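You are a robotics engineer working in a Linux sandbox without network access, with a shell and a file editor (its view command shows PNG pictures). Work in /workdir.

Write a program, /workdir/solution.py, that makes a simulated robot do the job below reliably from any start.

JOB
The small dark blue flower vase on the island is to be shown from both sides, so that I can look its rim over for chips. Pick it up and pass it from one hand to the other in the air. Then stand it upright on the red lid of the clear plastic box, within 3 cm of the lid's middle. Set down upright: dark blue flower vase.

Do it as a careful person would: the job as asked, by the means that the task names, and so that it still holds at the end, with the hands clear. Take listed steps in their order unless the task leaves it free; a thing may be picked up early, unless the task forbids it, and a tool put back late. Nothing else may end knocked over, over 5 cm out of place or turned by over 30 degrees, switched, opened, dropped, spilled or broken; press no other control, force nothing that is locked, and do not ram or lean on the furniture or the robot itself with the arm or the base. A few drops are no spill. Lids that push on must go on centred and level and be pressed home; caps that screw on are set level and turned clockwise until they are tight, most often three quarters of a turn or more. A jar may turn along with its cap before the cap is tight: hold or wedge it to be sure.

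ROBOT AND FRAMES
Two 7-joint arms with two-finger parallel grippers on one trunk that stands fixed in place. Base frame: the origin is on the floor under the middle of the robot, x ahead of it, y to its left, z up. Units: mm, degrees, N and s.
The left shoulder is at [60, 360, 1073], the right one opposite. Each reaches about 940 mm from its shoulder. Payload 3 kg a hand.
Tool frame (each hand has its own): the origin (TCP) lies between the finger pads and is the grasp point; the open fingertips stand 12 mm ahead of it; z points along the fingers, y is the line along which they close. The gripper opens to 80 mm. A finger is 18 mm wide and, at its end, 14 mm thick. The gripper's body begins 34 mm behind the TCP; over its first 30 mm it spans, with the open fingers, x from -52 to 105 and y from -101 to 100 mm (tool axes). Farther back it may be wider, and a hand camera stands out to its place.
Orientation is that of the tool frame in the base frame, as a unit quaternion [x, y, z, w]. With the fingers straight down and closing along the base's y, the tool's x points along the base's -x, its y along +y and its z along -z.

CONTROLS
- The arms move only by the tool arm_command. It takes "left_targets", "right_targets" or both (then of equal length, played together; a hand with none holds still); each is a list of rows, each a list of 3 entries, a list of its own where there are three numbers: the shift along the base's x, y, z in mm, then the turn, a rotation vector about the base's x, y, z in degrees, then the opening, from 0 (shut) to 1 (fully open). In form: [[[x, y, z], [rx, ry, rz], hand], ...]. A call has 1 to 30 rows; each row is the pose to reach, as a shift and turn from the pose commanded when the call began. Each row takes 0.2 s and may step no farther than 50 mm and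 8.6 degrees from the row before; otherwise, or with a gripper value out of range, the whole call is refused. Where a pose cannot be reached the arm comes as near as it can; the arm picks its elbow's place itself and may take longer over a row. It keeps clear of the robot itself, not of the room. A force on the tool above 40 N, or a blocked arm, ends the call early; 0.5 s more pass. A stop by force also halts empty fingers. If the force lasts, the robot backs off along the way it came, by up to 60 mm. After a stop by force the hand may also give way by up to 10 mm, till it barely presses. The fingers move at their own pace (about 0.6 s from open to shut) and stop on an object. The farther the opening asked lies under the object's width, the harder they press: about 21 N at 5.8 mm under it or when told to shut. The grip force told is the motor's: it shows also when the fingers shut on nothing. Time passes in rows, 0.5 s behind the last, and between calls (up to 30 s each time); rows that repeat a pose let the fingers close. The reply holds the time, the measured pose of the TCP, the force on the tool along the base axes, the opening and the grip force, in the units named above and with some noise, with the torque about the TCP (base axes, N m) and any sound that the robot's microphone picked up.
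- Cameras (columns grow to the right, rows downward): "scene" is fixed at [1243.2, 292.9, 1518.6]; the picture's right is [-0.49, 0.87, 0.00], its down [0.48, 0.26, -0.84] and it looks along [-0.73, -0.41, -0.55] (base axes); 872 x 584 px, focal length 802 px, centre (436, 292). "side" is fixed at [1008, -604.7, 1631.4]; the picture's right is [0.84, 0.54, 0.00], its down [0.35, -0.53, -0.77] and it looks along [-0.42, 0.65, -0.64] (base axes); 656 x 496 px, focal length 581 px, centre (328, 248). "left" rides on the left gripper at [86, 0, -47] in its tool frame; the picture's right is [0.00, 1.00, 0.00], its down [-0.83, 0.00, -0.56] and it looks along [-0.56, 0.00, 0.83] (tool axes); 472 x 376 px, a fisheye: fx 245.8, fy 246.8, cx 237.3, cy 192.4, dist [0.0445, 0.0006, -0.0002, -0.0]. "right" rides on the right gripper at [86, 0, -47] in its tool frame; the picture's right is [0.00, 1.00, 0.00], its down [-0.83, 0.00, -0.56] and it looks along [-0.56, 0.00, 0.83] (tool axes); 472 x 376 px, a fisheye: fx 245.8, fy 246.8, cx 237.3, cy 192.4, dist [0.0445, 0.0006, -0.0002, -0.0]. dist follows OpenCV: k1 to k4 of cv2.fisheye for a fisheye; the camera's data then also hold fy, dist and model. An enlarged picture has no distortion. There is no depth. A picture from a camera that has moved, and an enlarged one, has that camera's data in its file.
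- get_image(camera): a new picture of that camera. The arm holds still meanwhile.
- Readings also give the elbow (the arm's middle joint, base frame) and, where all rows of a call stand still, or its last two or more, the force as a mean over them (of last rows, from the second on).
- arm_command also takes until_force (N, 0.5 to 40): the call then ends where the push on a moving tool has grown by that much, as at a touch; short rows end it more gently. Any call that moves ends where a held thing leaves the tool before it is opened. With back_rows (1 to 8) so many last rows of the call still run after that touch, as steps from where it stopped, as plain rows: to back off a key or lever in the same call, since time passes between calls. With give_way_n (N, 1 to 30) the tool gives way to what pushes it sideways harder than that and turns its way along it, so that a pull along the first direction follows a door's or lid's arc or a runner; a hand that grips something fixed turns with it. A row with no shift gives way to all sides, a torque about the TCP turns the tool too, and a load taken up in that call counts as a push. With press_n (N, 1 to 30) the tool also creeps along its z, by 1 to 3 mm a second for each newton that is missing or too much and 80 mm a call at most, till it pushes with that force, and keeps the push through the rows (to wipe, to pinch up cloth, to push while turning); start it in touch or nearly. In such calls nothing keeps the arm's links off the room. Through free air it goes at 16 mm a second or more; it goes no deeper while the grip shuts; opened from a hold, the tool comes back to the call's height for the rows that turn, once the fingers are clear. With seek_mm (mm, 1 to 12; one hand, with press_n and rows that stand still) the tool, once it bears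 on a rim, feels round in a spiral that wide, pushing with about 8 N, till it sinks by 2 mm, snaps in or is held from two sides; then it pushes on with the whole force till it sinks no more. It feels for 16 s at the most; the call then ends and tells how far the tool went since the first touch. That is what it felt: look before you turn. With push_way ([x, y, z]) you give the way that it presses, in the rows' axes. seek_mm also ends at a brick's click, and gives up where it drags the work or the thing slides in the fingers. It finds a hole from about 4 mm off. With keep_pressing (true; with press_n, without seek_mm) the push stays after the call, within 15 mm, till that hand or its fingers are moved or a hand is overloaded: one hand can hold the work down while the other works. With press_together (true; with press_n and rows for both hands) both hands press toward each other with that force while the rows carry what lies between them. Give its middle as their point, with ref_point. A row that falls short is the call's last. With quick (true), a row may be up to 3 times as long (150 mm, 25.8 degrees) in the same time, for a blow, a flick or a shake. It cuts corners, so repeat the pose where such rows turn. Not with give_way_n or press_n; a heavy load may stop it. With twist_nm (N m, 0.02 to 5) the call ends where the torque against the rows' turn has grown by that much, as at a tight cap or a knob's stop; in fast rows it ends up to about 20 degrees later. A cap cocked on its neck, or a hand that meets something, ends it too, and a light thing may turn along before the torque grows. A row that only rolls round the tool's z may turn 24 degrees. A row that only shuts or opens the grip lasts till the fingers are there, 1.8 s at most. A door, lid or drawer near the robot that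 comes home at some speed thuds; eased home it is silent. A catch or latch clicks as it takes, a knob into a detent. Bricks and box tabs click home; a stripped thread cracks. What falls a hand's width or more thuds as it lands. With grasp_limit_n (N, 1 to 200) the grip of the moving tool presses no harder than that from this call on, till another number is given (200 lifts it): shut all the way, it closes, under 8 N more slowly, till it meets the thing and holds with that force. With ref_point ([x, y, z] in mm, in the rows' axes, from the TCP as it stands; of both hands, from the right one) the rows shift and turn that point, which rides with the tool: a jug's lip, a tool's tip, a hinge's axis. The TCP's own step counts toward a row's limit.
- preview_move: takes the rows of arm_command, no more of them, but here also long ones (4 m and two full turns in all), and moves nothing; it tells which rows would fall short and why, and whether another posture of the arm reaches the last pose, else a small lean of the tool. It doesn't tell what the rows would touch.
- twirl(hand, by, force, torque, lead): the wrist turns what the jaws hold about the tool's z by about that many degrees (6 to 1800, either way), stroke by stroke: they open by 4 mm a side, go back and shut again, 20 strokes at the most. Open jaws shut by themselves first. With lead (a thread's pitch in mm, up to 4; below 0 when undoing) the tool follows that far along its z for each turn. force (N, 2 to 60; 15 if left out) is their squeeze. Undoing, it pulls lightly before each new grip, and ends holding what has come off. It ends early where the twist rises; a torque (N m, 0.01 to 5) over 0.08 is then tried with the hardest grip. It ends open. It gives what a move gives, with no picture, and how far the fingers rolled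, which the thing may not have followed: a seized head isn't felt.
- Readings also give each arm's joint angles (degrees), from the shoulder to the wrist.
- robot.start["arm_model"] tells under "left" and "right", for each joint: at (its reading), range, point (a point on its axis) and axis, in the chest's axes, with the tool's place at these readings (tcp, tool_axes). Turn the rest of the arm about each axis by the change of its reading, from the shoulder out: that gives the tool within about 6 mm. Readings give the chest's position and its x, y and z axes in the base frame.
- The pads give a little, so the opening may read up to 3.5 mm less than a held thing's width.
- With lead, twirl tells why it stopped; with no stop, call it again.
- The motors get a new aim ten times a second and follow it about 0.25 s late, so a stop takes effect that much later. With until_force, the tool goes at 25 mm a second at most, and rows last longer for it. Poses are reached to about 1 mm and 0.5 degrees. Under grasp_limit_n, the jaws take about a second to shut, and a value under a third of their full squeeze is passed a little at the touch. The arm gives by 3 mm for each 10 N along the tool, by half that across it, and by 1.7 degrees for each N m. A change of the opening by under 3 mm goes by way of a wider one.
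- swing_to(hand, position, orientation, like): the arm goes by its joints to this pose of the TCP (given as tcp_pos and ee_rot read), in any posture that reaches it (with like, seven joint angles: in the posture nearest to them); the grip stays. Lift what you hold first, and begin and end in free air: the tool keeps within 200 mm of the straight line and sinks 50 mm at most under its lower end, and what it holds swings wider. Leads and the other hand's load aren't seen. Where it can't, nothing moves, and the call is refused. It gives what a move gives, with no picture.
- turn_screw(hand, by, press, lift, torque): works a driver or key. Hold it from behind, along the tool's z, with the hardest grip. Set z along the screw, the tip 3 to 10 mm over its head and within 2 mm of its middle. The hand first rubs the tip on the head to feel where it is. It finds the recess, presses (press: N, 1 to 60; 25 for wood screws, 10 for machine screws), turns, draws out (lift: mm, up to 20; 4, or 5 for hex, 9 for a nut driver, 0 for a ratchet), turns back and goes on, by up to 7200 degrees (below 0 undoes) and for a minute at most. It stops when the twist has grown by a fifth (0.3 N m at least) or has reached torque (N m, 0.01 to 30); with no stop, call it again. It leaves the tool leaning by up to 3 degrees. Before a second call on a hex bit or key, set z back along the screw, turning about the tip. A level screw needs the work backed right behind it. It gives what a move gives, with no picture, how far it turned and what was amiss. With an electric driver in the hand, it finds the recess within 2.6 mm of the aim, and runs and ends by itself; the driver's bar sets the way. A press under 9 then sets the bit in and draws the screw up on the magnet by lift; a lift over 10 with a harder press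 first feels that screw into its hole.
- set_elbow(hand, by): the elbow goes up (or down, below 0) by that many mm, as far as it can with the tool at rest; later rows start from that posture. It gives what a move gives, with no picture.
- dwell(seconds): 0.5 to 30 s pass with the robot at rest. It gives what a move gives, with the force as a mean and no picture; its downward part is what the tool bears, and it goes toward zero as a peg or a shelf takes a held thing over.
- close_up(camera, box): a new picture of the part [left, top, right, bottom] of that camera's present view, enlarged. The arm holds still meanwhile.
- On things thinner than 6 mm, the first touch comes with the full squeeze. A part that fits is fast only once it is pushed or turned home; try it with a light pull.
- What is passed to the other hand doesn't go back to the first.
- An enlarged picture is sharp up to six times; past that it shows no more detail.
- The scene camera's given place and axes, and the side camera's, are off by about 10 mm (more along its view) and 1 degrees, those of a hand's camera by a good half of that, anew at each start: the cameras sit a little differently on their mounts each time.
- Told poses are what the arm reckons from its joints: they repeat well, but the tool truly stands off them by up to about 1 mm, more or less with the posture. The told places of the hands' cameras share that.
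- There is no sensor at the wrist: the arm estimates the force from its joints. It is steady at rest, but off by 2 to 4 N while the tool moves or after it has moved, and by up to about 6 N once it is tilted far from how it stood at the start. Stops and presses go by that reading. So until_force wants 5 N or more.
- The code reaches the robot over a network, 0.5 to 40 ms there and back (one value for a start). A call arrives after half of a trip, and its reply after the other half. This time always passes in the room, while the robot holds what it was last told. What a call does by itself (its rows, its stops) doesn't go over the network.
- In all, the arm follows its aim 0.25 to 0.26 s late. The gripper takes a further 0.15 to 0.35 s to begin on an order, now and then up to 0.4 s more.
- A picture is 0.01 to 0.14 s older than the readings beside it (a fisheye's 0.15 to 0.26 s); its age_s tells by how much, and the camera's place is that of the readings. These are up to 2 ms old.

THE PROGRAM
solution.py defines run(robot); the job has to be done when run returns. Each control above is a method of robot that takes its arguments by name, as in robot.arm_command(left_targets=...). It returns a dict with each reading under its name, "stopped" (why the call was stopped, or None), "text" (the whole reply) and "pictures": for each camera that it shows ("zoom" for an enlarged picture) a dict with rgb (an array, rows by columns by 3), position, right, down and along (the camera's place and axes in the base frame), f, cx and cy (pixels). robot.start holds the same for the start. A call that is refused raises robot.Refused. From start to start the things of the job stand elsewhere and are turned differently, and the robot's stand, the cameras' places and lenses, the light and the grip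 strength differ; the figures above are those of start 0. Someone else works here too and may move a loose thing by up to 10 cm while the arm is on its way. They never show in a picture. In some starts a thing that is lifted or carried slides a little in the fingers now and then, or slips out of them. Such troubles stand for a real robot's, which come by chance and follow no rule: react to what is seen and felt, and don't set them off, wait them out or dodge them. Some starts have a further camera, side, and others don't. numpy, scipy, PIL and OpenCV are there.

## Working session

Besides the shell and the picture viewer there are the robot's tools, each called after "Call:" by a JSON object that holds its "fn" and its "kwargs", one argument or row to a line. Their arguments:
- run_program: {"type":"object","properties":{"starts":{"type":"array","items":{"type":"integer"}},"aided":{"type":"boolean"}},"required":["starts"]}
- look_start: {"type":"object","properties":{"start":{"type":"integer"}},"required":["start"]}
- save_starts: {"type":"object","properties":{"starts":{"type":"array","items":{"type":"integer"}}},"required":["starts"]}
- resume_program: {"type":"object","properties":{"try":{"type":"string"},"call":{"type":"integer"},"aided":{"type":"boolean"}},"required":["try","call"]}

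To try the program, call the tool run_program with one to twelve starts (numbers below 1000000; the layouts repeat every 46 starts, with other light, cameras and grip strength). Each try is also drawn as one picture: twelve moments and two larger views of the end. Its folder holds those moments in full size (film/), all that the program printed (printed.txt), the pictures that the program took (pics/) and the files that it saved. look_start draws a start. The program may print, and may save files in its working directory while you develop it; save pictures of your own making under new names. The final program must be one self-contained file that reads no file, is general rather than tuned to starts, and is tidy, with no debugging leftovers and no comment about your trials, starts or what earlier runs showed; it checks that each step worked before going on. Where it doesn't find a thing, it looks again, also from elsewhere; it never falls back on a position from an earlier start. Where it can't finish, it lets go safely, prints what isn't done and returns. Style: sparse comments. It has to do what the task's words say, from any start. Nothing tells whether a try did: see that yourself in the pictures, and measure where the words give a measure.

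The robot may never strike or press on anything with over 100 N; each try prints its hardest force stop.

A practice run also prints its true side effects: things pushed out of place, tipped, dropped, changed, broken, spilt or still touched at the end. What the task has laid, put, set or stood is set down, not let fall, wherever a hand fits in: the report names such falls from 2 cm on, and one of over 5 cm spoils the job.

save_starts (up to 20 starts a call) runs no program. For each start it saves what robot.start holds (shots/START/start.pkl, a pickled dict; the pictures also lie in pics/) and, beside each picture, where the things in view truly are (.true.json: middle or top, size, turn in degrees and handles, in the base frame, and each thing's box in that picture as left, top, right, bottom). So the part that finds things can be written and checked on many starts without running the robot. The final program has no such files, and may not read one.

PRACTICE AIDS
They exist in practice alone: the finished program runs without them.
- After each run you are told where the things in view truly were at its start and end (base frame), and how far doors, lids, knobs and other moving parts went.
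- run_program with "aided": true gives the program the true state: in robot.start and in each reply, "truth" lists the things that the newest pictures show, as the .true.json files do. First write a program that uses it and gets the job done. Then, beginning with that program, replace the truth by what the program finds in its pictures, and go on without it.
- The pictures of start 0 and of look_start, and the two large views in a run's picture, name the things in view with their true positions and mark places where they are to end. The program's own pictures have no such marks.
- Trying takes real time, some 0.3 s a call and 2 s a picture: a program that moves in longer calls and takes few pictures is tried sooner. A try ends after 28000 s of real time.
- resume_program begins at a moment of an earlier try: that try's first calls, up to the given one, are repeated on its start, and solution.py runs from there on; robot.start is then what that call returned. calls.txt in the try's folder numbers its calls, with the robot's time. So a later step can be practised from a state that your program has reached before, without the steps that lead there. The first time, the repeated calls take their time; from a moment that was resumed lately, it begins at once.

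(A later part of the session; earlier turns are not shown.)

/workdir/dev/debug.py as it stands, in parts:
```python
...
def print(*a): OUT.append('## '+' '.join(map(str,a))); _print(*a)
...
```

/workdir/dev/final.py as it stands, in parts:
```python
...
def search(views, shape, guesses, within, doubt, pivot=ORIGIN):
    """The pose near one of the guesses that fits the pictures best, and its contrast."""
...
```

Call:
{"fn": "run_program", "kwargs": {
  "starts": [27,4614,4616,4617,4618,4619,4620,4621,4622,4623,4624,4625],
  "aided": true
}}

```text
start 27: the program ran to its end; ended at 234 s after 196 calls; force stops 0; side effects: none; picture: runs/026_start27/film.png
truly, at the start (base frame, mm): dark blue bud vase middle [921.0, 150.0, 972.0], turned -90.0 degrees; lid middle [881.0, -100.0, 973.0], turned -90.0 degrees; food box middle [881.0, -100.0, 944.0], turned -90.0 degrees; vent key middle [781.0, -502.0, 920.0], slid to -0.0 (shut 0.0, open 2.0)
truly, at the end (base frame, mm): dark blue bud vase middle [880.0, -97.0, 1036.0], turned -177.0 degrees; lid middle [881.0, -100.0, 973.0], turned -90.0 degrees; vent key middle [781.0, -502.0, 920.0], slid to -0.0 (shut 0.0, open 2.0); food box middle [881.0, -100.0, 944.0], turned -90.0 degrees
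truly, parts that move: vent key slides from 0 (shut) to 2 (open) mm: -0 at the start, -0 to -0 on the way, -0 at the end; island utensil drawer slides from 0 (shut) to 360 (open) mm: 0 at the start, 0 to 0 on the way, 0 at the end; island spoon drawer slides from 0 (shut) to 360 (open) mm: 0 at the start, 0 to 0 on the way, 0 at the end
Looking again, as the vase has slid to its rim.
Looking again, as the vase has slid to its rim.
Done: the vase went from hand to hand and stands on the lid.

start 4614: the program ran to its end; ended at 256 s after 215 calls; force stops 0; side effects: none; picture: runs/026_start4614/film.png
truly, at the start (base frame, mm): dark blue bud vase middle [760.0, 125.0, 972.0], turned -90.0 degrees; lid middle [720.0, -125.0, 973.0], turned -90.0 degrees; food box middle [720.0, -125.0, 944.0], turned -90.0 degrees
truly, at the end (base frame, mm): dark blue bud vase middle [718.0, -121.0, 1036.0], turned -102.0 degrees; lid middle [720.0, -125.0, 973.0], turned -90.0 degrees; food box middle [720.0, -125.0, 944.0], turned -90.0 degrees; vent key middle [681.0, -602.0, 920.0], slid to -0.0 (shut 0.0, open 2.0)
truly, parts that move: island utensil drawer slides from 0 (shut) to 360 (open) mm: 0 at the start, 0 to 0 on the way, 0 at the end; vent key slides from 0 (shut) to 2 (open) mm: -0 at the start, -0 to -0 on the way, -0 at the end
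Looking again, as the vase isn't seen where it was.
Looking again, as the left hand was stopped: stopped in row 4 (left hand): the held thing left the tool; the commanded pose is now the measured one.
Done: the vase went from hand to hand and stands on the lid.

start 4616: the program ran to its end; ended at 120 s after 107 calls; force stops 0; side effects: none; picture: runs/026_start4616/film.png
truly, at the start (base frame, mm): dark blue bud vase middle [860.0, 177.0, 972.0], turned -90.0 degrees; lid middle [820.0, -73.0, 973.0], turned -90.0 degrees
truly, at the end (base frame, mm): dark blue bud vase middle [816.0, -77.0, 1036.0], turned -125.0 degrees; lid middle [820.0, -73.0, 973.0], turned -90.0 degrees; food box middle [820.0, -73.0, 944.0], turned -90.0 degrees; vent key middle [781.0, -552.0, 920.0], slid to -0.0 (shut 0.0, open 2.0)
truly, parts that move: island utensil drawer slides from 0 (shut) to 360 (open) mm: 0 at the start, 0 to 0 on the way, 0 at the end; vent key slides from 0 (shut) to 2 (open) mm: -0 at the start, -0 to -0 on the way, -0 at the end
Done: the vase went from hand to hand and stands on the lid.

start 4617: the program ran to its end; ended at 102 s after 84 calls; force stops 0; side effects: none; picture: runs/026_start4617/film.png
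truly, at the start (base frame, mm): dark blue bud vase middle [717.0, 50.0, 972.0], turned -90.0 degrees; lid middle [677.0, -200.0, 973.0], turned -90.0 degrees; food box middle [677.0, -200.0, 944.0], turned -90.0 degrees
truly, at the end (base frame, mm): dark blue bud vase middle [667.0, -194.0, 1036.0], turned -100.0 degrees; lid middle [677.0, -200.0, 973.0], turned -90.0 degrees; vent key middle [681.0, -602.0, 920.0], slid to -0.0 (shut 0.0, open 2.0); food box middle [677.0, -200.0, 944.0], turned -90.0 degrees
truly, parts that move: island utensil drawer slides from 0 (shut) to 360 (open) mm: 0 at the start, 0 to 0 on the way, 0 at the end; island spoon drawer slides from 0 (shut) to 360 (open) mm: 0 at the start, 0 to 0 on the way, 0 at the end; vent key slides from 0 (shut) to 2 (open) mm: -0 at the start, -0 to -0 on the way, -0 at the end
Done: the vase went from hand to hand and stands on the lid.

start 4618: the program ran to its end; ended at 100 s after 82 calls; force stops 0; side effects: none; picture: runs/026_start4618/film.png
truly, at the start (base frame, mm): dark blue bud vase middle [810.0, 34.0, 972.0], turned -90.0 degrees; lid middle [770.0, -216.0, 973.0], turned -90.0 degrees; food box middle [770.0, -216.0, 944.0], turned -90.0 degrees; vent key middle [731.0, -552.0, 920.0], slid to -0.0 (shut 0.0, open 2.0)
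truly, at the end (base frame, mm): dark blue bud vase middle [770.0, -212.0, 1036.0], turned -108.0 degrees; lid middle [770.0, -216.0, 973.0], turned -90.0 degrees; vent key middle [731.0, -552.0, 920.0], slid to -0.0 (shut 0.0, open 2.0); food box middle [770.0, -216.0, 944.0], turned -90.0 degrees
truly, parts that move: vent key slides from 0 (shut) to 2 (open) mm: -0 at the start, -0 to -0 on the way, -0 at the end; island utensil drawer slides from 0 (shut) to 360 (open) mm: 0 at the start, 0 to 0 on the way, 0 at the end; island spoon drawer slides from 0 (shut) to 360 (open) mm: 0 at the start, 0 to 0 on the way, 0 at the end
Done: the vase went from hand to hand and stands on the lid.

start 4619: the program ran to its end; ended at 103 s after 83 calls; force stops 0; side effects: none; picture: runs/026_start4619/film.png
truly, at the start (base frame, mm): dark blue bud vase middle [915.0, 100.0, 972.0], turned -90.0 degrees; lid middle [875.0, -150.0, 973.0], turned -90.0 degrees
truly, at the end (base frame, mm): dark blue bud vase middle [871.0, -145.0, 1036.0], turned -124.0 degrees; lid middle [875.0, -150.0, 973.0], turned -90.0 degrees; vent key middle [731.0, -552.0, 920.0], slid to -0.0 (shut 0.0, open 2.0); food box middle [875.0, -150.0, 944.0], turned -90.0 degrees
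truly, parts that move: vent key slides from 0 (shut) to 2 (open) mm: -0 at the start, -0 to -0 on the way, -0 at the end; island utensil drawer slides from 0 (shut) to 360 (open) mm: 0 at the start, 0 to 0 on the way, 0 at the end; island spoon drawer slides from 0 (shut) to 360 (open) mm: 0 at the start, 0 to 0 on the way, 0 at the end
Done: the vase went from hand to hand and stands on the lid.

start 4620: the program ran to its end; ended at 103 s after 82 calls; force stops 0; side effects: none; picture: runs/026_start4620/film.png
truly, at the start (base frame, mm): dark blue bud vase middle [810.0, -22.0, 972.0], turned -90.0 degrees; lid middle [770.0, -272.0, 973.0], turned -90.0 degrees
truly, at the end (base frame, mm): dark blue bud vase middle [767.0, -268.0, 1036.0], turned -105.0 degrees; lid middle [770.0, -272.0, 973.0], turned -90.0 degrees; vent key middle [731.0, -552.0, 920.0], slid to -0.0 (shut 0.0, open 2.0); food box middle [770.0, -272.0, 944.0], turned -90.0 degrees
truly, parts that move: island utensil drawer slides from 0 (shut) to 360 (open) mm: 0 at the start, 0 to 0 on the way, 0 at the end; island spoon drawer slides from 0 (shut) to 360 (open) mm: 0 at the start, 0 to 0 on the way, 0 at the end; vent key slides from 0 (shut) to 2 (open) mm: -0 at the start, -0 to -0 on the way, -0 at the end
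Done: the vase went from hand to hand and stands on the lid.

start 4621: the program ran to its end; ended at 103 s after 85 calls; force stops 0; side effects: none; picture: runs/026_start4621/film.png
truly, at the start (base frame, mm): dark blue bud vase middle [810.0, 303.0, 972.0], turned -90.0 degrees; lid middle [770.0, 53.0, 973.0], turned -90.0 degrees; food box middle [770.0, 53.0, 944.0], turned -90.0 degrees
truly, at the end (base frame, mm): dark blue bud vase middle [767.0, 57.0, 1036.0], turned -126.0 degrees; lid middle [770.0, 53.0, 973.0], turned -90.0 degrees; food box middle [770.0, 53.0, 944.0], turned -90.0 degrees
truly, parts that move: island utensil drawer slides from 0 (shut) to 360 (open) mm: 0 at the start, 0 to 0 on the way, 0 at the end
Done: the vase went from hand to hand and stands on the lid.

start 4622: the program ran to its end; ended at 106 s after 87 calls; force stops 0; side effects: none; picture: runs/026_start4622/film.png
truly, at the start (base frame, mm): dark blue bud vase middle [760.0, 118.0, 972.0], turned -90.0 degrees; lid middle [720.0, -132.0, 973.0], turned -90.0 degrees; food box middle [720.0, -132.0, 944.0], turned -90.0 degrees
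truly, at the end (base frame, mm): dark blue bud vase middle [719.0, -128.0, 1036.0], turned -118.0 degrees; lid middle [720.0, -132.0, 973.0], turned -90.0 degrees; food box middle [720.0, -132.0, 944.0], turned -90.0 degrees; vent key middle [681.0, -602.0, 920.0], slid to -0.0 (shut 0.0, open 2.0)
truly, parts that move: island utensil drawer slides from 0 (shut) to 360 (open) mm: 0 at the start, 0 to 0 on the way, 0 at the end; vent key slides from 0 (shut) to 2 (open) mm: -0 at the start, -0 to -0 on the way, -0 at the end
Done: the vase went from hand to hand and stands on the lid.

start 4623: the program ran to its end; ended at 160 s after 137 calls; force stops 0; side effects: none; picture: runs/026_start4623/film.png
truly, at the start (base frame, mm): dark blue bud vase middle [760.0, 276.0, 972.0], turned -90.0 degrees; lid middle [720.0, 26.0, 973.0], turned -90.0 degrees; food box middle [720.0, 26.0, 944.0], turned -90.0 degrees; vent key middle [681.0, -502.0, 920.0], slid to -0.0 (shut 0.0, open 2.0)
truly, at the end (base frame, mm): dark blue bud vase middle [719.0, 32.0, 1036.0], turned -128.0 degrees; lid middle [720.0, 26.0, 973.0], turned -90.0 degrees; food box middle [720.0, 26.0, 944.0], turned -90.0 degrees; vent key middle [681.0, -502.0, 920.0], slid to -0.0 (shut 0.0, open 2.0)
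truly, parts that move: vent key slides from 0 (shut) to 2 (open) mm: -0 at the start, -0 to -0 on the way, -0 at the end; island utensil drawer slides from 0 (shut) to 360 (open) mm: 0 at the start, 0 to 0 on the way, 0 at the end
Done: the vase went from hand to hand and stands on the lid.

start 4624: the program ran to its end; ended at 103 s after 84 calls; force stops 0; side effects: none; picture: runs/026_start4624/film.png
truly, at the start (base frame, mm): dark blue bud vase middle [810.0, 4.0, 972.0], turned -90.0 degrees; lid middle [770.0, -246.0, 973.0], turned -90.0 degrees; food box middle [770.0, -246.0, 944.0], turned -90.0 degrees
truly, at the end (base frame, mm): dark blue bud vase middle [767.0, -241.0, 1036.0], turned -109.0 degrees; lid middle [770.0, -246.0, 973.0], turned -90.0 degrees; vent key middle [731.0, -602.0, 920.0], slid to -0.0 (shut 0.0, open 2.0); food box middle [770.0, -246.0, 944.0], turned -90.0 degrees
truly, parts that move: vent key slides from 0 (shut) to 2 (open) mm: -0 at the start, -0 to -0 on the way, -0 at the end; island utensil drawer slides from 0 (shut) to 360 (open) mm: 0 at the start, 0 to 0 on the way, 0 at the end; island spoon drawer slides from 0 (shut) to 360 (open) mm: 0 at the start, 0 to 0 on the way, 0 at the end
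Done: the vase went from hand to hand and stands on the lid.

start 4625: the program ran to its end; ended at 111 s after 101 calls; force stops 0; side effects: none; picture: runs/026_start4625/film.png
truly, at the start (base frame, mm): dark blue bud vase middle [760.0, 248.0, 972.0], turned -90.0 degrees; lid middle [720.0, -2.0, 973.0], turned -90.0 degrees; food box middle [720.0, -2.0, 944.0], turned -90.0 degrees
truly, at the end (base frame, mm): dark blue bud vase middle [720.0, 1.0, 1036.0], turned -131.0 degrees; lid middle [720.0, -2.0, 973.0], turned -90.0 degrees; food box middle [720.0, -2.0, 944.0], turned -90.0 degrees
truly, parts that move: island utensil drawer slides from 0 (shut) to 360 (open) mm: 0 at the start, 0 to 0 on the way, 0 at the end
Done: the vase went from hand to hand and stands on the lid.
```

```bash
cd /workdir && python3 dev/holds.py 026 | cut -c1-260; grep -v "reaches\|follow_lid\|find_" runs/026_start4614/out.txt | cut -c1-210 | sed -n 1,110p
```

```text
026_start27    | L h95 w27.4 ->h117 w29.2 (after 50, dz 26) | L h95 w27.0 ->h98 w27.8 (after 41, dz 27) ->h117 w28.9 (after 71, dz -1) | L h95 w27.4 | R h72 w38.0 ->h76 w34.8 (after 42, dz 0)
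026_start4614  | L h96 w26.8 | L h95 w26.7 ->h112 w28.6 (after 48, dz 24) OUT(after 92, dz 16, tilt 4) | L h95 w27.0 ->h106 w28.9 (after 84, dz 30) | R h82 w30.4 ->h87 w27.8 (after 158, dz 44)
026_start4616  | L h91 w26.6 | R h67 w40.9 ->h89 w26.3 (after 44, dz -0)
026_start4617  | L h95 w26.9 | R h71 w38.3
026_start4618  | L h96 w26.9 | R h73 w36.8
026_start4619  | L h93 w26.6 | R h68 w40.2 ->h72 w37.1 (after 292, dz 3)
026_start4620  | L h94 w26.8 | R h70 w38.4 ->h73 w37.5 (after 205, dz 32)
026_start4621  | L h95 w26.9 | R h71 w38.2 ->h90 w26.1 (after 44, dz -0)
026_start4622  | L h95 w27.0 | R h72 w37.5
026_start4623  | L h99 w27.7 | L h96 w26.9 | R h72 w37.4
026_start4624  | L h95 w26.9 | R h71 w38.6
026_start4625  | L h96 w27.0 | R h72 w37.1 ->h72 w39.4 (after 293, dz -2)
  t2.1 left 2 [602.4, 303.1, 1227.7] w 80.0 80.0 F [-0.5, -1.8, -0.4] elb 1393.0 T ([760.0, 125.0, 972.0], 0, -90.0) 
  t6.3 right 2 [541.0, -311.8, 1282.2] w 80.0 80.0 F [-0.2, 0.1, 0.2] elb 1399.0 T ([760.0, 125.0, 972.0], 0, -90.0) 
calibrate 2.3s (np.float64(914.8), [[0.3, -2.7, 1.9], [-3.4, -4.6, -3.1]])
survey 10.6s (('[757.0, 125.4, 972.8] tilt 0 hd 6', 'T', ([760.0, 125.0, 972.0], 0, -90.0)), [717.3, -124.8, 983.2], ([720.0, -125.0, 973.0], 0, -90.0))
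plan 0.0s ('left', '[757.0, 125.4, 972.8] tilt 0 hd -59', 'grasp', [0.99, 0.0, -0.14], [0.0, 0.0, 64.0], Meeting(spot=array([808.        , 104.        , 914.84318716]), headings={'left': -90, 'right': 76}), 6)
  t23.7 right 21 [762.3, -80.0, 1208.3] w 80.0 80.0 F [1.8, 3.3, -3.2] elb 1333.0 T ([760.0, 125.0, 972.0], 0, -90.0) 
  t28.5 left 21 [689.9, 235.6, 1156.1] w 80.0 80.0 F [-2.4, 0.6, -0.7] elb 1383.0 T ([760.0, 125.0, 972.0], 0, -90.0) 
    search warm 1 [759.3, 126.4, 945.3] tilt 0.0 0.77
track 0.2s ('[759.3, 126.4, 972.8] tilt 0 hd -59', 'T', ([760.0, 125.0, 972.0], 0, -90.0))
  t31.0 left 4 [713.2, 202.6, 1091.8] w 80.0 80.0 F [-3.0, 2.1, -1.2] elb 1363.0 T ([760.0, 125.0, 972.0], 0, -90.0) 
    search warm 1 [759.0, 126.2, 945.2] tilt 0.0 0.79
track 0.2s ('[759.0, 126.2, 972.8] tilt 0 hd -59', 'T', ([760.0, 125.0, 972.0], 0, -90.0))
  t33.7 left 4 [723.0, 185.4, 1029.0] w 80.0 80.0 F [-1.6, 3.2, -0.7] elb 1340.9 T ([773.0, 213.0, 972.0], 42, -95.0) 
    search warm 1 [756.8, 139.6, 945.3] tilt 0.0 0.08
    search warm 25 [740.7, 203.4, 945.3] tilt 0.0 0.40
    search warm 1 [728.6, 201.3, 945.3] tilt 0.0 0.31
    search warm 25 [728.1, 201.6, 945.3] tilt 0.0 0.33
## Looking again, as the vase isn't seen where it was.
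  t38.7 left 8 [687.4, 245.0, 1175.3] w 80.0 80.0 F [-1.7, 0.8, -1.4] elb 1385.9 T ([761.0, 167.0, 939.0], 100, 38.0) 
  t43.5 left 21 [590.1, 432.9, 1225.1] w 80.0 80.0 F [-0.8, -1.2, -1.4] elb 1393.9 T ([761.0, 167.0, 939.0], 100, 38.0) 
  t48.2 right 21 [591.0, -26.2, 1225.0] w 80.0 80.0 F [-0.1, 0.3, -0.5] elb 1361.8 T ([761.0, 167.0, 939.0], 100, 38.0) 
survey 5.1s (('[759.3, 166.4, 940.3] tilt 100 hd -101', 'T', ([761.0, 167.0, 939.0], 100, 38.0)), [717.2, -124.6, 982.9], ([720.0, -125.0, 973.0], 0, -90.0))
  t56.2 right 7 [463.8, -257.2, 1224.3] w 80.0 80.0 F [1.0, -0.1, 0.9] elb 1392.8 T ([761.0, 167.0, 939.0], 100, 38.0) 
  t58.0 left 6 [464.2, 599.7, 1225.1] w 80.0 80.0 F [-0.4, -1.2, -1.8] elb 1398.0 T ([761.0, 167.0, 939.0], 100, 38.0) 
plan 0.0s ('left', '[759.3, 166.4, 940.3] tilt 100 hd -101', 'grasp', [0.99, 0.0, -0.14], [-4.0, 0.0, 68.0], None, 19)
  t62.0 left 17 [744.1, 88.3, 1130.7] w 80.0 80.0 F [1.2, -1.3, -2.0] elb 1230.0 T ([761.0, 167.0, 939.0], 100, 38.0) 
    search warm 1 [766.0, 191.9, 945.1] tilt 100.0 0.72
    search pale 9 [836.9, -84.7, 982.9] tilt 0.0 0.01
track 0.4s ('[760.9, 165.3, 940.3] tilt 100 hd -101', 'T', ([761.0, 167.0, 939.0], 100, 38.0))
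  t65.0 left 5 [747.3, 98.2, 1022.6] w 80.0 80.0 F [1.0, -0.4, -0.8] elb 1254.1 T ([761.0, 167.0, 939.0], 100, 38.0) 
    search warm 1 [765.3, 191.6, 945.1] tilt 100.0 0.69
    search pale 9 [606.4, -2.8, 982.9] tilt 0.0 0.06
track 0.4s ('[760.2, 165.0, 940.3] tilt 100 hd -101', 'T', ([761.0, 167.0, 939.0], 100, 38.0))
  t67.3 left 2 [749.3, 104.5, 1004.2] w 80.0 80.0 F [-0.4, -0.8, 0.2] elb 1254.1 T ([761.0, 167.0, 939.0], 100, 38.0) 
    search warm 1 [767.5, 200.2, 945.0] tilt 100.0 0.65
    search warm 125 [767.5, 200.2, 945.0] tilt 100.0 0.65
    search warm 1 [765.6, 192.2, 945.2] tilt 100.0 0.71
    search warm 125 [765.6, 192.2, 945.2] tilt 100.0 0.71
    search warm 1 [767.5, 200.1, 945.0] tilt 100.0 0.64
    search warm 125 [767.5, 200.1, 945.0] tilt 100.0 0.64
    search warm 1 [765.8, 193.3, 945.2] tilt 100.0 0.70
    search warm 125 [765.8, 193.3, 945.2] tilt 100.0 0.70
    search warm 1 [765.5, 192.3, 945.2] tilt 100.0 0.71
    search pale 9 [620.4, -4.0, 982.9] tilt 0.0 0.05
track 4.2s ('[760.4, 165.7, 940.3] tilt 100 hd -101', 'T', ([761.0, 167.0, 939.0], 100, 38.0))
  t77.8 left 3 [750.0, 115.4, 972.6] w 80.0 80.0 F [0.5, -1.3, 0.1] elb 1253.1 T ([761.0, 167.0, 939.0], 100, 38.0) 
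    search warm 1 [766.7, 194.8, 945.4] tilt 100.0 0.65
    search pale 9 [762.0, -43.7, 982.9] tilt 0.0 0.01
track 1.2s ('[761.9, 168.1, 940.3] tilt 100 hd -100', 'T', ([761.0, 167.0, 939.0], 100, 38.0))
  t82.0 left 4 [754.9, 127.7, 937.5] w 80.0 80.0 F [-0.1, -0.1, 0.2] elb 1243.1 T ([761.0, 167.0, 939.0], 100, 38.0) 
  t83.7 left 3 [754.7, 128.4, 937.2] w 26.8 80.0 F [-0.5, 0.7, 0.5] elb 1243.1 T ([762.0, 167.0, 939.0], 100, 37.0) 
  t85.3 left 5 [781.3, 132.6, 968.6] w 26.8 80.0 F [0.9, 0.7, -2.6] elb 1235.8 T ([788.0, 171.0, 966.0], 94, 10.0) 
  t86.6 left 4 [789.7, 138.8, 997.0] w 26.8 80.0 F [-0.7, -1.0, -3.4] elb 1275.0 T ([792.0, 173.0, 979.0], 69, -48.0) 
  t87.9 left 4 [794.2, 155.3, 1028.7] w 26.8 80.0 F [-1.4, 0.2, -2.1] elb 1291.0 T ([794.0, 179.0, 997.0], 44, -55.0) 
  t89.4 left 4 [792.8, 180.9, 1040.3] w 26.8 80.0 F [-0.4, 2.3, -2.4] elb 1272.1 T ([793.0, 189.0, 1002.0], 19, -53.0) 
  t90.6 left 3 [790.8, 203.9, 1036.5] w 26.8 80.0 F [0.2, 2.1, -3.1] elb 1198.9 T ([794.0, 200.0, 998.0], 1, -48.0) 
    search warm 9 [790.7, 201.5, 973.1] tilt 0.2 0.81
sense_held 0.4s ('[790.6, 201.6, 1000.6] tilt 0 hd -57', 'h 94.2', 'T', ([793.0, 199.0, 999.0], 1, -48.0))
  t93.0 left 2 [790.0, 203.6, 1037.3] w 26.8 80.0 F [0.4, 2.5, -3.3] elb 1199.1 T ([793.0, 199.0, 999.0], 1, -49.0) 
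  t94.5 left 5 [790.1, 203.3, 1015.7] w 26.8 80.0 F [-1.1, 2.5, -1.2] elb 1186.3 T ([793.0, 199.0, 977.0], 1, -49.0) 
  t96.6 left 3 [790.0, 203.5, 1014.5] w 26.8 80.0 F [-0.9, 3.1, -1.8] elb 1186.3 T ([793.0, 199.0, 976.0], 1, -49.0) 
  t97.7 left 3 [790.0, 203.5, 1013.3] w 26.8 80.0 F [-0.9, 3.0, -1.5] elb 1184.8 T ([793.0, 199.0, 975.0], 1, -49.0) 
  t98.8 left 3 [790.2, 203.3, 1011.5] w 26.8 80.0 F [-1.0, 3.3, -1.4] elb 1184.1 T ([793.0, 199.0, 973.0], 1, -49.0) 
  t100.0 left 3 [790.5, 203.4, 1010.5] w 26.8 80.0 F [-1.0, 3.0, -0.5] elb 1182.8 T ([793.0, 199.0, 972.0], 0, -49.0) 
  t101.1 left 3 [790.6, 203.3, 1010.4] w 26.8 80.0 F [-0.7, 3.2, 4.6] elb 1182.8 T ([793.0, 199.0, 972.0], 0, -49.0) 
set_down 0.0s ('[790.6, 201.5, 1000.6] tilt 0 hd -57', 'T', ([793.0, 199.0, 972.0], 0, -49.0))
  t103.1 left 3 [790.5, 203.3, 1010.4] w 29.8 80.0 F [-1.3, 2.6, 0.0] elb 1182.8 T ([794.0, 199.0, 972.0], 0, -49.0) 
  t104.2 left 3 [790.5, 203.3, 1010.5] w 32.9 80.0 F [-1.5, 2.8, -0.3] elb 1182.8 T ([794.0, 199.0, 972.0], 0, -49.0) 
  t105.3 left 3 [790.5, 203.3, 1010.4] w 36.9 80.0 F [-1.2, 2.7, -0.6] elb 1182.8 T ([794.0, 199.0, 972.0], 0, -49.0) 
  t106.7 left 3 [790.5, 203.3, 1010.4] w 41.9 80.0 F [-1.3, 2.9, -0.4] elb 1182.8 T ([794.0, 199.0, 972.0], 0, -49.0) 
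  t108.6 left 3 [790.5, 203.3, 1010.5] w 80.0 80.0 F [-1.3, 2.5, -0.8] elb 1182.8 T ([794.0, 199.0, 972.0], 0, -49.0) 
  t110.9 left 9 [752.7, 261.5, 1173.3] w 80.0 80.0 F [-0.9, 2.6, -1.7] elb 1290.1 T ([794.0, 199.0, 972.0], 0, -49.0) 
  t115.6 left 21 [641.2, 432.1, 1224.2] w 80.0 80.0 F [0.4, -1.8, -1.9] elb 1360.9 T ([794.0, 199.0, 972.0], 0, -49.0) 
  t117.9 right 8 [640.5, -28.3, 1224.8] w 80.0 80.0 F [1.2, -0.3, -0.9] elb 1330.1 T ([794.0, 199.0, 972.0], 0, -49.0) 
survey 4.8s (('[791.5, 199.5, 972.6] tilt 0 hd 6', 'T', ([794.0, 199.0, 972.0], 0, -49.0)), [718.0, -124.4, 982.9], ([720.0, -125.0, 973.0], 0, -90.0))
plan 0.0s ('left', '[791.5, 199.5, 972.6] tilt 0 hd -52', 'grasp', [0.99, 0.0, -0.14], [0.0, 0.0, 64.0], Meeting(spot=array([808.        , 120.        , 914.84318716]), headings={'left': -90, 'right': 76}), 7)
  t128.6 right 21 [762.0, -63.6, 1207.1] w 80.0 80.0 F [3.0, 1.3, -3.1] elb 1330.1 T ([794.0, 199.0, 972.0], 0, -49.0) 
  t133.9 left 24 [712.7, 300.8, 1156.5] w 80.0 80.0 F [-2.5, 2.2, -1.9] elb 1291.1 T ([794.0, 199.0, 972.0], 0, -49.0) 
    search warm 1 [792.5, 200.5, 945.1] tilt 0.0 0.79
track 0.2s ('[792.5, 200.5, 972.6] tilt 0 hd -52', 'T', ([794.0, 199.0, 972.0], 0, -49.0))
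  t136.4 left 4 [738.6, 270.6, 1090.2] w 80.0 80.0 F [-2.1, 2.0, 0.2] elb 1243.9 T ([794.0, 199.0, 972.0], 0, -49.0) 
    search warm 1 [792.6, 200.1, 945.1] tilt 0.0 0.79
track 0.2s ('[792.6, 200.1, 972.6] tilt 0 hd -52', 'T', ([794.0, 199.0, 972.0], 0, -49.0))
  t138.9 left 4 [750.3, 256.0, 1028.6] w 80.0 80.0 F [-2.1, 2.4, 0.2] elb 1203.1 T ([794.0, 199.0, 972.0], 0, -49.0) 
    search warm 1 [792.4, 200.3, 945.0] tilt 0.0 0.76
track 0.2s ('[792.4, 200.3, 972.6] tilt 0 hd -52', 'T', ([794.0, 199.0, 972.0], 0, -49.0))
  t141.3 left 3 [769.3, 230.1, 1014.6] w 80.0 80.0 F [-1.8, 2.5, -0.6] elb 1181.1 T ([794.0, 199.0, 972.0], 0, -49.0) 
    search warm 1 [792.1, 200.4, 945.1] tilt 0.0 0.79
track 0.1s ('[792.1, 200.4, 972.6] tilt 0 hd -52', 'T', ([794.0, 199.0, 972.0], 0, -49.0))
  t144.5 left 4 [791.9, 201.1, 1009.3] w 80.0 80.0 F [-2.0, 1.9, -1.0] elb 1173.0 T ([794.0, 199.0, 972.0], 0, -49.0) 
  t146.2 left 3 [792.0, 200.8, 1009.3] w 26.7 80.0 F [-1.7, 2.2, -1.1] elb 1173.0 T ([794.0, 199.0, 972.0], 0, -48.0) 
  t148.0 left 5 [800.1, 159.9, 1033.3] w 28.6 80.0 F [-1.0, 2.2, -2.4] elb 1207.0 T ([799.0, 161.0, 979.0], 4, -71.0) 
    search warm 1 [799.3, 160.6, 954.2] tilt 0.5 0.71
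sense_held 0.3s ('[799.5, 160.5, 981.7] tilt 1 hd -71', 'h 109.6', 'T', ([799.0, 161.0, 980.0], 4, -71.0))
  t151.1 left 4 [807.8, 119.3, 1048.8] w 0.0 80.0 F [-0.5, 3.7, -2.8] elb 1173.0 T ([798.0, 157.0, 973.0], 4, -71.0) stopped in row 4 (left hand): the held thing left the tool; the commanded pose i
## Looking again, as the left hand was stopped: stopped in row 4 (left hand): the held thing left the tool; the commanded pose is now the measured one.
  t152.8 left 3 [807.8, 119.5, 1048.8] w 79.8 80.0 F [-0.6, 3.6, -2.7] elb 1173.0 T ([798.0, 157.0, 973.0], 3, -71.0) 
  t154.9 left 8 [808.3, 188.3, 1174.8] w 79.8 80.0 F [-1.6, 3.5, -2.0] elb 1218.0 T ([798.0, 160.0, 972.0], 0, -71.0) 
  t159.0 left 18 [649.0, 390.3, 1224.9] w 79.8 80.0 F [0.6, -1.6, -1.6] elb 1373.2 T ([798.0, 160.0, 972.0], 0, -71.0) 
  t163.8 right 21 [649.4, -69.3, 1225.2] w 79.8 80.0 F [-0.8, -0.2, 0.8] elb 1340.0 T ([798.0, 160.0, 972.0], 0, -71.0) 
survey 4.7s (('[796.0, 160.7, 972.7] tilt 0 hd -5', 'T', ([798.0, 160.0, 972.0], 0, -71.0)), [717.8, -124.5, 982.9], ([720.0, -125.0, 973.0], 0, -90.0))
plan 0.0s ('left', '[796.0, 160.7, 972.7] tilt 0 hd -55', 'grasp', [0.99, 0.0, -0.14], [0.0, 0.0, 64.0], Meeting(spot=array([808.        , 120.        , 914.84318716]), headings={'left': -90, 'right': 76}), 6)
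  t174.3 right 21 [762.3, -64.3, 1207.2] w 79.8 80.0 F [2.5, 2.5, -4.0] elb 1330.0 T ([798.0, 160.0, 972.0], 0, -71.0) 
  t179.0 left 21 [722.6, 266.2, 1157.2] w 79.8 80.0 F [-2.6, 3.2, -1.4] elb 1358.0 T ([798.0, 160.0, 972.0], 0, -71.0) 
    search warm 1 [796.6, 161.9, 945.1] tilt 0.0 0.79
track 0.2s ('[796.6, 161.9, 972.7] tilt 0 hd -55', 'T', ([798.0, 160.0, 972.0], 0, -71.0))
  t181.5 left 4 [745.5, 234.5, 1090.6] w 79.8 80.0 F [-1.6, 2.4, -0.8] elb 1317.9 T ([798.0, 160.0, 972.0], 0, -71.0) 
    search warm 1 [796.6, 161.9, 945.1] tilt 0.0 0.80
track 0.2s ('[796.6, 161.9, 972.7] tilt 0 hd -55', 'T', ([798.0, 160.0, 972.0], 0, -71.0))
  t184.1 left 4 [757.4, 218.2, 1029.5] w 79.8 80.0 F [-1.3, 3.4, -1.0] elb 1281.0 T ([798.0, 160.0, 972.0], 0, -71.0) 
```

```bash
cd /workdir && grep -v "reaches\|follow_lid\|find_\|search" runs/026_start4623/out.txt | cut -c1-210 | sed -n 1,60p; grep -A8 -B8 "^set_down" runs/026_start4617/out.txt | cut -c1-200
```

```text
  t2.2 left 2 [428.7, 365.7, 1299.4] w 80.0 80.0 F [1.2, -2.0, 0.3] elb 1385.9 T ([760.0, 276.0, 972.0], 0, -90.0) 
  t6.3 right 2 [629.4, -264.5, 1227.9] w 80.0 80.0 F [1.3, 1.0, -0.6] elb 1384.1 T ([760.0, 276.0, 972.0], 0, -90.0) 
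calibrate 2.2s (np.float64(916.5), [[0.6, 4.6, 9.0], [3.0, -0.4, -8.9]])
survey 9.9s (('[758.1, 275.7, 973.6] tilt 0 hd 1', 'T', ([760.0, 276.0, 972.0], 0, -90.0)), [719.3, 24.7, 983.6], ([720.0, 26.0, 973.0], 0, -90.0))
plan 0.1s ('left', '[758.1, 275.7, 973.6] tilt 0 hd -47', 'grasp', [0.82, 0.0, -0.57], [0.0, 0.0, 67.0], None, 6)
  t23.1 left 21 [685.5, 353.8, 1207.1] w 80.0 80.0 F [4.0, -2.0, 1.2] elb 1393.0 T ([760.0, 276.0, 972.0], 0, -90.0) 
track 0.2s ('[758.9, 276.8, 973.6] tilt 0 hd -47', 'T', ([760.0, 276.0, 972.0], 0, -90.0))
  t25.6 left 4 [708.0, 330.8, 1122.4] w 80.0 80.0 F [3.5, -2.1, 0.9] elb 1381.9 T ([760.0, 276.0, 972.0], 0, -90.0) 
track 0.2s ('[756.5, 278.8, 973.6] tilt 0 hd -47', 'T', ([760.0, 276.0, 972.0], 0, -90.0))
  t28.2 left 4 [718.0, 320.2, 1060.9] w 80.0 80.0 F [1.8, -2.7, 1.9] elb 1369.1 T ([760.0, 276.0, 972.0], 0, -90.0) 
track 0.2s ('[757.4, 278.3, 973.6] tilt 0 hd -47', 'T', ([760.0, 276.0, 972.0], 0, -90.0))
  t30.5 left 3 [735.7, 301.2, 1035.4] w 80.0 80.0 F [1.8, -2.8, 0.8] elb 1356.9 T ([760.0, 276.0, 972.0], 0, -90.0) 
track 0.2s ('[756.7, 278.3, 973.6] tilt 0 hd -47', 'T', ([760.0, 276.0, 972.0], 0, -90.0))
  t33.8 left 4 [756.5, 277.9, 1013.6] w 80.0 80.0 F [3.2, -3.4, 0.4] elb 1341.0 T ([760.0, 276.0, 972.0], 0, -90.0) 
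  t35.7 left 3 [756.5, 278.0, 1013.5] w 27.7 80.0 F [3.7, -2.9, -0.1] elb 1341.0 T ([760.0, 275.0, 972.0], 1, -90.0) 
  t37.2 left 5 [721.2, 268.9, 1037.5] w 27.7 80.0 F [2.0, -1.2, 0.8] elb 1362.9 T ([724.0, 265.0, 996.0], 1, -91.0) 
  t38.1 left 2 [696.4, 263.6, 1038.6] w 27.7 80.0 F [2.7, -2.1, -1.2] elb 1372.1 T ([699.0, 261.0, 997.0], 1, -92.0) 
  t39.5 left 4 [696.1, 264.1, 1020.5] w 27.7 80.0 F [0.8, -1.0, -0.4] elb 1367.9 T ([699.0, 261.0, 979.0], 1, -92.0) 
  t41.6 left 3 [696.1, 264.0, 1019.7] w 27.7 80.0 F [0.6, -1.0, 0.1] elb 1368.0 T ([699.0, 261.0, 978.0], 1, -92.0) 
  t42.7 left 3 [696.2, 263.8, 1018.3] w 27.7 80.0 F [2.0, -0.9, -0.4] elb 1367.1 T ([699.0, 261.0, 977.0], 1, -92.0) 
  t43.9 left 3 [696.4, 263.8, 1016.7] w 27.7 80.0 F [0.5, -0.9, 0.5] elb 1367.1 T ([699.0, 261.0, 975.0], 1, -92.0) 
  t45.0 left 3 [696.1, 263.8, 1015.2] w 27.7 80.0 F [2.2, -2.7, 0.6] elb 1366.9 T ([699.0, 261.0, 974.0], 1, -92.0) 
  t46.1 left 3 [696.1, 263.7, 1014.0] w 27.7 80.0 F [1.6, -1.7, -0.3] elb 1366.0 T ([699.0, 261.0, 972.0], 1, -92.0) 
  t47.2 left 3 [696.1, 263.8, 1013.3] w 27.7 80.0 F [1.8, -1.6, 3.1] elb 1366.0 T ([699.0, 261.0, 972.0], 1, -92.0) 
  t48.4 left 3 [696.1, 264.3, 1013.2] w 27.7 80.0 F [2.1, -2.3, 5.9] elb 1366.0 T ([699.0, 261.0, 972.0], 0, -92.0) 
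set_down 0.0s ('[696.4, 264.0, 999.1] tilt 1 hd -48', 'T', ([699.0, 261.0, 972.0], 0, -92.0))
  t50.4 left 3 [696.1, 264.2, 1013.2] w 30.4 80.0 F [1.6, -1.2, 0.6] elb 1366.0 T ([699.0, 262.0, 972.0], 0, -92.0) 
  t51.5 left 3 [696.1, 264.2, 1013.3] w 34.7 80.0 F [2.4, -1.6, 0.5] elb 1366.0 T ([699.0, 262.0, 972.0], 0, -92.0) 
  t52.6 left 3 [696.1, 264.2, 1013.3] w 37.4 80.0 F [2.3, -1.4, 0.3] elb 1366.0 T ([699.0, 262.0, 972.0], 0, -92.0) 
  t53.9 left 3 [696.1, 264.2, 1013.3] w 42.5 80.0 F [1.7, -1.4, 0.7] elb 1366.0 T ([699.0, 262.0, 972.0], 0, -92.0) 
  t55.5 left 3 [696.1, 264.2, 1013.3] w 79.6 80.0 F [1.9, -1.3, 0.9] elb 1366.0 T ([699.0, 262.0, 972.0], 0, -92.0) 
  t58.0 left 10 [657.9, 307.0, 1203.9] w 79.6 80.0 F [1.9, -1.7, 0.9] elb 1397.9 T ([699.0, 262.0, 972.0], 0, -92.0) 
  t62.8 left 21 [545.9, 494.3, 1226.5] w 79.6 80.0 F [1.5, -0.7, 0.2] elb 1397.9 T ([699.0, 262.0, 972.0], 0, -92.0) 
  t64.9 right 8 [545.4, 33.6, 1226.7] w 79.6 80.0 F [1.0, 0.3, 0.1] elb 1362.1 T ([699.0, 262.0, 972.0], 0, -92.0) 
survey 4.2s (('[699.1, 260.8, 973.7] tilt 0 hd 4', 'T', ([699.0, 262.0, 972.0], 0, -92.0)), [718.4, 24.3, 984.2], ([720.0, 26.0, 973.0], 0, -90.0))
plan 0.0s ('left', '[699.1, 260.8, 973.7] tilt 0 hd -49', 'grasp', [0.99, 0.0, -0.14], [0.0, 0.0, 64.0], Meeting(spot=array([712.        , 264.        , 916.49269494]), headings={'left': -83, 'right': 83}), 6)
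  t75.0 right 21 [689.3, 75.9, 1209.3] w 79.6 80.0 F [2.6, 5.0, -3.2] elb 1334.9 T ([699.0, 262.0, 972.0], 0, -92.0) 
  t80.3 left 24 [614.5, 358.3, 1157.6] w 79.6 80.0 F [1.8, -1.7, 0.9] elb 1398.0 T ([699.0, 262.0, 972.0], 0, -92.0) 
track 0.2s ('[697.2, 263.2, 973.7] tilt 0 hd -49', 'T', ([699.0, 262.0, 972.0], 0, -92.0))
  t82.8 left 4 [637.9, 330.1, 1092.4] w 79.6 80.0 F [2.6, -2.5, 0.7] elb 1389.9 T ([699.0, 262.0, 972.0], 0, -92.0) 
track 0.2s ('[696.6, 263.7, 973.7] tilt 0 hd -49', 'T', ([699.0, 262.0, 972.0], 0, -92.0))
  t85.4 left 4 [651.6, 315.6, 1030.5] w 79.6 80.0 F [2.9, -1.6, 2.7] elb 1375.1 T ([699.0, 262.0, 972.0], 0, -92.0) 
track 0.2s ('[695.6, 264.7, 973.7] tilt 0 hd -49', 'T', ([699.0, 262.0, 972.0], 0, -92.0))
  t87.7 left 3 [671.2, 292.8, 1015.8] w 79.6 80.0 F [2.1, -0.6, 2.7] elb 1365.9 T ([699.0, 262.0, 972.0], 0, -92.0) 
track 0.2s ('[694.3, 266.2, 973.7] tilt 0 hd -49', 'T', ([699.0, 262.0, 972.0], 0, -92.0))
  t90.9 left 4 [694.1, 266.1, 1010.1] w 79.6 80.0 F [0.0, -1.5, 2.0] elb 1355.8 T ([699.0, 262.0, 972.0], 0, -92.0) 
  t92.8 left 3 [694.4, 266.3, 1010.2] w 26.9 80.0 F [-0.4, -1.2, 1.9] elb 1355.9 T ([699.0, 261.0, 972.0], 0, -92.0) 
  t94.3 left 5 [706.8, 262.7, 1035.1] w 26.9 80.0 F [4.4, -1.2, 1.2] elb 1337.2 T ([710.0, 257.0, 997.0], 1, -113.0) 
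  t95.2 left 2 [711.4, 264.5, 1036.0] w 26.9 80.0 F [2.8, -1.7, 0.1] elb 1310.9 T ([713.0, 258.0, 998.0], 1, -126.0) 
  t98.2 right 8 [703.6, 194.3, 1068.7] w 26.9 80.0 F [1.4, 5.8, -3.4] elb 1239.0 T ([713.0, 258.0, 997.0], 1, -126.0) 
  t99.1 left 2 [711.9, 264.2, 1066.7] w 26.9 80.0 F [5.3, -1.0, -0.8] elb 1320.0 T ([713.0, 258.0, 1028.0], 1, -126.0) 
sense_held 0.3s ('[712.1, 260.4, 1025.9] tilt 1 hd -83', 'h 98.3', 'T', ([713.0, 258.0, 1028.0], 1, -126.0))
  t101.2 left 1 [712.0, 264.5, 1071.0] w 26.9 80.0 F [4.9, -2.3, -0.3] elb 1321.9 T ([713.0, 258.0, 1033.0], 1, -126.0) 
sense_held 0.3s ('[712.2, 259.0, 1031.3] tilt 1 hd -83', 'h 97.2', 'T', ([713.0, 258.0, 1033.0], 1, -126.0))
  t105.9 right 7 [711.7, 258.9, 1047.1] w 26.9 80.0 F [2.4, 4.2, -3.3] elb 1173.2 T ([713.0, 258.0, 1033.0], 1, -126.0) 
  t107.8 right 3 [712.6, 258.5, 1047.2] w 26.9 37.4 F [5.4, 4.6, -2.6] elb 1172.0 T ([712.0, 258.0, 1033.0], 1, -126.0) 
  t109.0 left 3 [712.3, 264.4, 1071.4] w 30.0 37.4 F [0.5, -3.1, 2.1] elb 1321.9 T ([711.0, 259.0, 1032.0], 1, -126.0) 
  t110.1 left 3 [712.3, 264.4, 1071.3] w 33.1 37.4 F [1.4, -3.8, 2.4] elb 1321.9 T ([711.0, 259.0, 1032.0], 1, -126.0) 
  t111.2 left 3 [712.3, 264.5, 1071.3] w 37.1 37.4 F [2.0, -3.6, 2.3] elb 1320.9 T ([711.0, 259.0, 1032.0], 1, -126.0) 
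  t112.8 left 3 [712.4, 264.5, 1071.2] w 42.1 37.4 F [2.5, -3.6, 2.1] elb 1320.9 T ([711.0, 259.0, 1032.0], 1, -126.0) 
follow_lid 0.3s ([674.3, -198.3, 984.4], ([677.0, -200.0, 973.0], 0, -90.0))
  t73.7 right 6 [671.7, -195.1, 1057.6] w 79.9 38.2 F [0.2, -1.1, 0.2] elb 1335.1 T ([672.0, -195.0, 1043.0], 2, -103.0) 
  t75.8 right 3 [671.7, -195.1, 1056.1] w 79.9 38.0 F [0.1, -0.8, -0.3] elb 1333.7 T ([672.0, -195.0, 1042.0], 2, -103.0) 
  t76.9 right 3 [671.9, -195.0, 1054.8] w 79.9 38.0 F [0.1, -0.8, -0.5] elb 1333.7 T ([672.0, -195.0, 1041.0], 2, -103.0) 
  t78.0 right 3 [671.8, -195.2, 1053.1] w 79.9 38.0 F [0.0, -0.8, 0.2] elb 1333.1 T ([672.0, -195.0, 1039.0], 2, -103.0) 
  t79.1 right 3 [671.9, -195.4, 1051.8] w 79.9 38.0 F [0.2, -0.7, -0.3] elb 1333.1 T ([672.0, -195.0, 1038.0], 2, -103.0) 
  t80.2 right 3 [671.9, -195.2, 1050.5] w 79.9 38.0 F [0.0, -1.2, 2.3] elb 1332.1 T ([672.0, -195.0, 1036.0], 2, -103.0) 
  t81.3 right 3 [671.8, -195.6, 1050.3] w 79.9 38.0 F [-0.7, -1.7, 5.9] elb 1331.9 T ([672.0, -196.0, 1036.0], 1, -103.0) 
set_down 0.0s ('[671.8, -196.6, 1073.9] tilt 1 hd -79', 'T', ([672.0, -196.0, 1036.0], 1, -103.0))
  t83.3 right 3 [671.8, -195.6, 1050.3] w 79.9 41.0 F [-0.3, -0.6, 0.3] elb 1332.0 T ([671.0, -194.0, 1036.0], 0, -99.0) 
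  t84.4 right 3 [671.8, -195.6, 1050.3] w 79.9 45.1 F [-0.3, -0.9, 0.5] elb 1332.0 T ([668.0, -194.0, 1036.0], 0, -99.0) 
  t85.5 right 3 [671.8, -195.6, 1050.3] w 79.9 48.1 F [0.0, -0.7, 0.7] elb 1332.0 T ([667.0, -194.0, 1036.0], 0, -100.0) 
  t87.0 right 3 [671.8, -195.7, 1050.3] w 79.9 53.0 F [0.0, -0.7, 0.7] elb 1332.0 T ([667.0, -194.0, 1036.0], 0, -100.0) 
  t88.5 right 3 [671.8, -195.7, 1050.3] w 79.9 80.0 F [0.0, -0.9, 0.9] elb 1332.0 T ([667.0, -194.0, 1036.0], 0, -100.0) 
  t90.0 left 5 [769.2, 210.1, 1175.8] w 79.9 80.0 F [-3.4, -1.7, 3.1] elb 1314.8 T ([667.0, -194.0, 1036.0], 0, -100.0) 
  t92.3 right 8 [667.9, -264.0, 1173.8] w 79.9 80.0 F [1.1, 0.1, 1.0] elb 1360.0 T ([667.0, -194.0, 1036.0], 0, -100.0) 
reaches 0.0s ('right', 1, True)
```

```bash
cd /workdir && cat > dev/moves.py <<'EOF'
import glob,re,ast,sys,numpy as np
pat=re.compile(r't([\d.]+) (\w+) (\d+) (\[.*?\]) w ([\d.]+) ([\d.]+) F (\[.*?\]) elb [\d.]+ T (\(.*?\)|None)(.*)')
n=0
for f in sorted(sum([glob.glob(f'runs/{p}*/out.txt') for p in sys.argv[1:]],[])):
    n+=1; prev=None; pos={}
    for l in open(f):
        m=pat.search(l)
        if not m: continue
        h=m.group(2); p=np.array(ast.literal_eval(m.group(4))); T=ast.literal_eval(m.group(8))
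        if min(float(m.group(5)),float(m.group(6)))<70: break
        if T is None: continue
        c=np.array(T[0])
        if prev is not None and np.linalg.norm(c-prev)>10:
            d=c-prev; u=(p-prev)[:2]; u/=np.linalg.norm(u)
            print(f[5:-8].ljust(14),h,'moved',d[:2],'toward hand %.0f'%(d[:2]@u),'tilt',T[1],'hand height over rim %.0f -> %.0f'%(pos.get(h,p)[2]-1029,p[2]-1029))
        prev=c; pos[h]=p
print(n)
EOF
python3 dev/moves.py 01 02
```

```text
011_start1     left moved [ 49. -56.] toward hand -72 tilt 0 hand height over rim 72 -> 8
011_start7     left moved [74. 31.] toward hand -17 tilt 0 hand height over rim 71 -> 10
011_start7     left moved [11.  5.] toward hand -8 tilt 0 hand height over rim 10 -> 84
012_start0     left moved [ 55. -79.] toward hand -96 tilt 0 hand height over rim 73 -> 10
012_start10    left moved [-14. -74.] toward hand -46 tilt 0 hand height over rim 73 -> 10
012_start11    left moved [-34. -75.] toward hand -53 tilt 0 hand height over rim 72 -> 11
012_start4     left moved [-65.  45.] toward hand 71 tilt 0 hand height over rim 73 -> 11
012_start8     left moved [-61.  10.] toward hand 46 tilt 0 hand height over rim 71 -> 11
013_start15    left moved [-42.  52.] toward hand 66 tilt 0 hand height over rim 73 -> 12
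013_start15    left moved [-8. 10.] toward hand 12 tilt 0 hand height over rim 12 -> 86
013_start19    left moved [44. 62.] toward hand 29 tilt 0 hand height over rim 73 -> 11
013_start23    left moved [ 64. -61.] toward hand -88 tilt 0 hand height over rim 71 -> 10
015_start16    left moved [27. 61.] toward hand 33 tilt 0 hand height over rim 73 -> 11
015_start16    left moved [10. 24.] toward hand -3 tilt 0 hand height over rim 11 -> 86
015_start20    left moved [-66.  30.] toward hand 52 tilt 0 hand height over rim 73 -> 10
015_start22    left moved [87.  8.] toward hand -38 tilt 0 hand height over rim 73 -> 10
016_start2     left moved [  9. -60.] toward hand -59 tilt 0 hand height over rim 68 -> 6
016_start2     left moved [  2. -13.] toward hand -13 tilt 0 hand height over rim 6 -> 82
016_start27    left moved [-31. -76.] toward hand -41 tilt 0 hand height over rim 74 -> 11
016_start28    left moved [-65. -31.] toward hand 10 tilt 0 hand height over rim 74 -> 12
016_start3     left moved [58. 24.] toward hand -21 tilt 0 hand height over rim 72 -> 8
024_start4610  left moved [-51.  37.] toward hand 61 tilt 0 hand height over rim 74 -> 11
024_start4611  left moved [-53. -41.] toward hand -13 tilt 0 hand height over rim 74 -> 11
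024_start4611  left moved [-18. -14.] toward hand -15 tilt 0 hand height over rim 11 -> 86
025_start14    left moved [-62. -67.] toward hand -23 tilt 0 hand height over rim 63 -> 0
025_start27    left moved [-76.   0.] toward hand 46 tilt 1 hand height over rim 63 -> 1
025_start4604  left moved [-17. -99.] toward hand -76 tilt 0 hand height over rim 63 -> 1
026_start27    left moved [-52.  70.] toward hand 87 tilt 0 hand height over rim 62 -> 2
026_start4614  left moved [13. 88.] toward hand 68 tilt 42 hand height over rim 63 -> 0
026_start4614  left moved [-12. -46.] toward hand -5 tilt 100 hand height over rim 0 -> 146
026_start4616  left moved [59. 72.] toward hand 25 tilt 0 hand height over rim 59 -> -2
026_start4625  left moved [-55. -37.] toward hand 9 tilt 0 hand height over rim 63 -> 1
84
```

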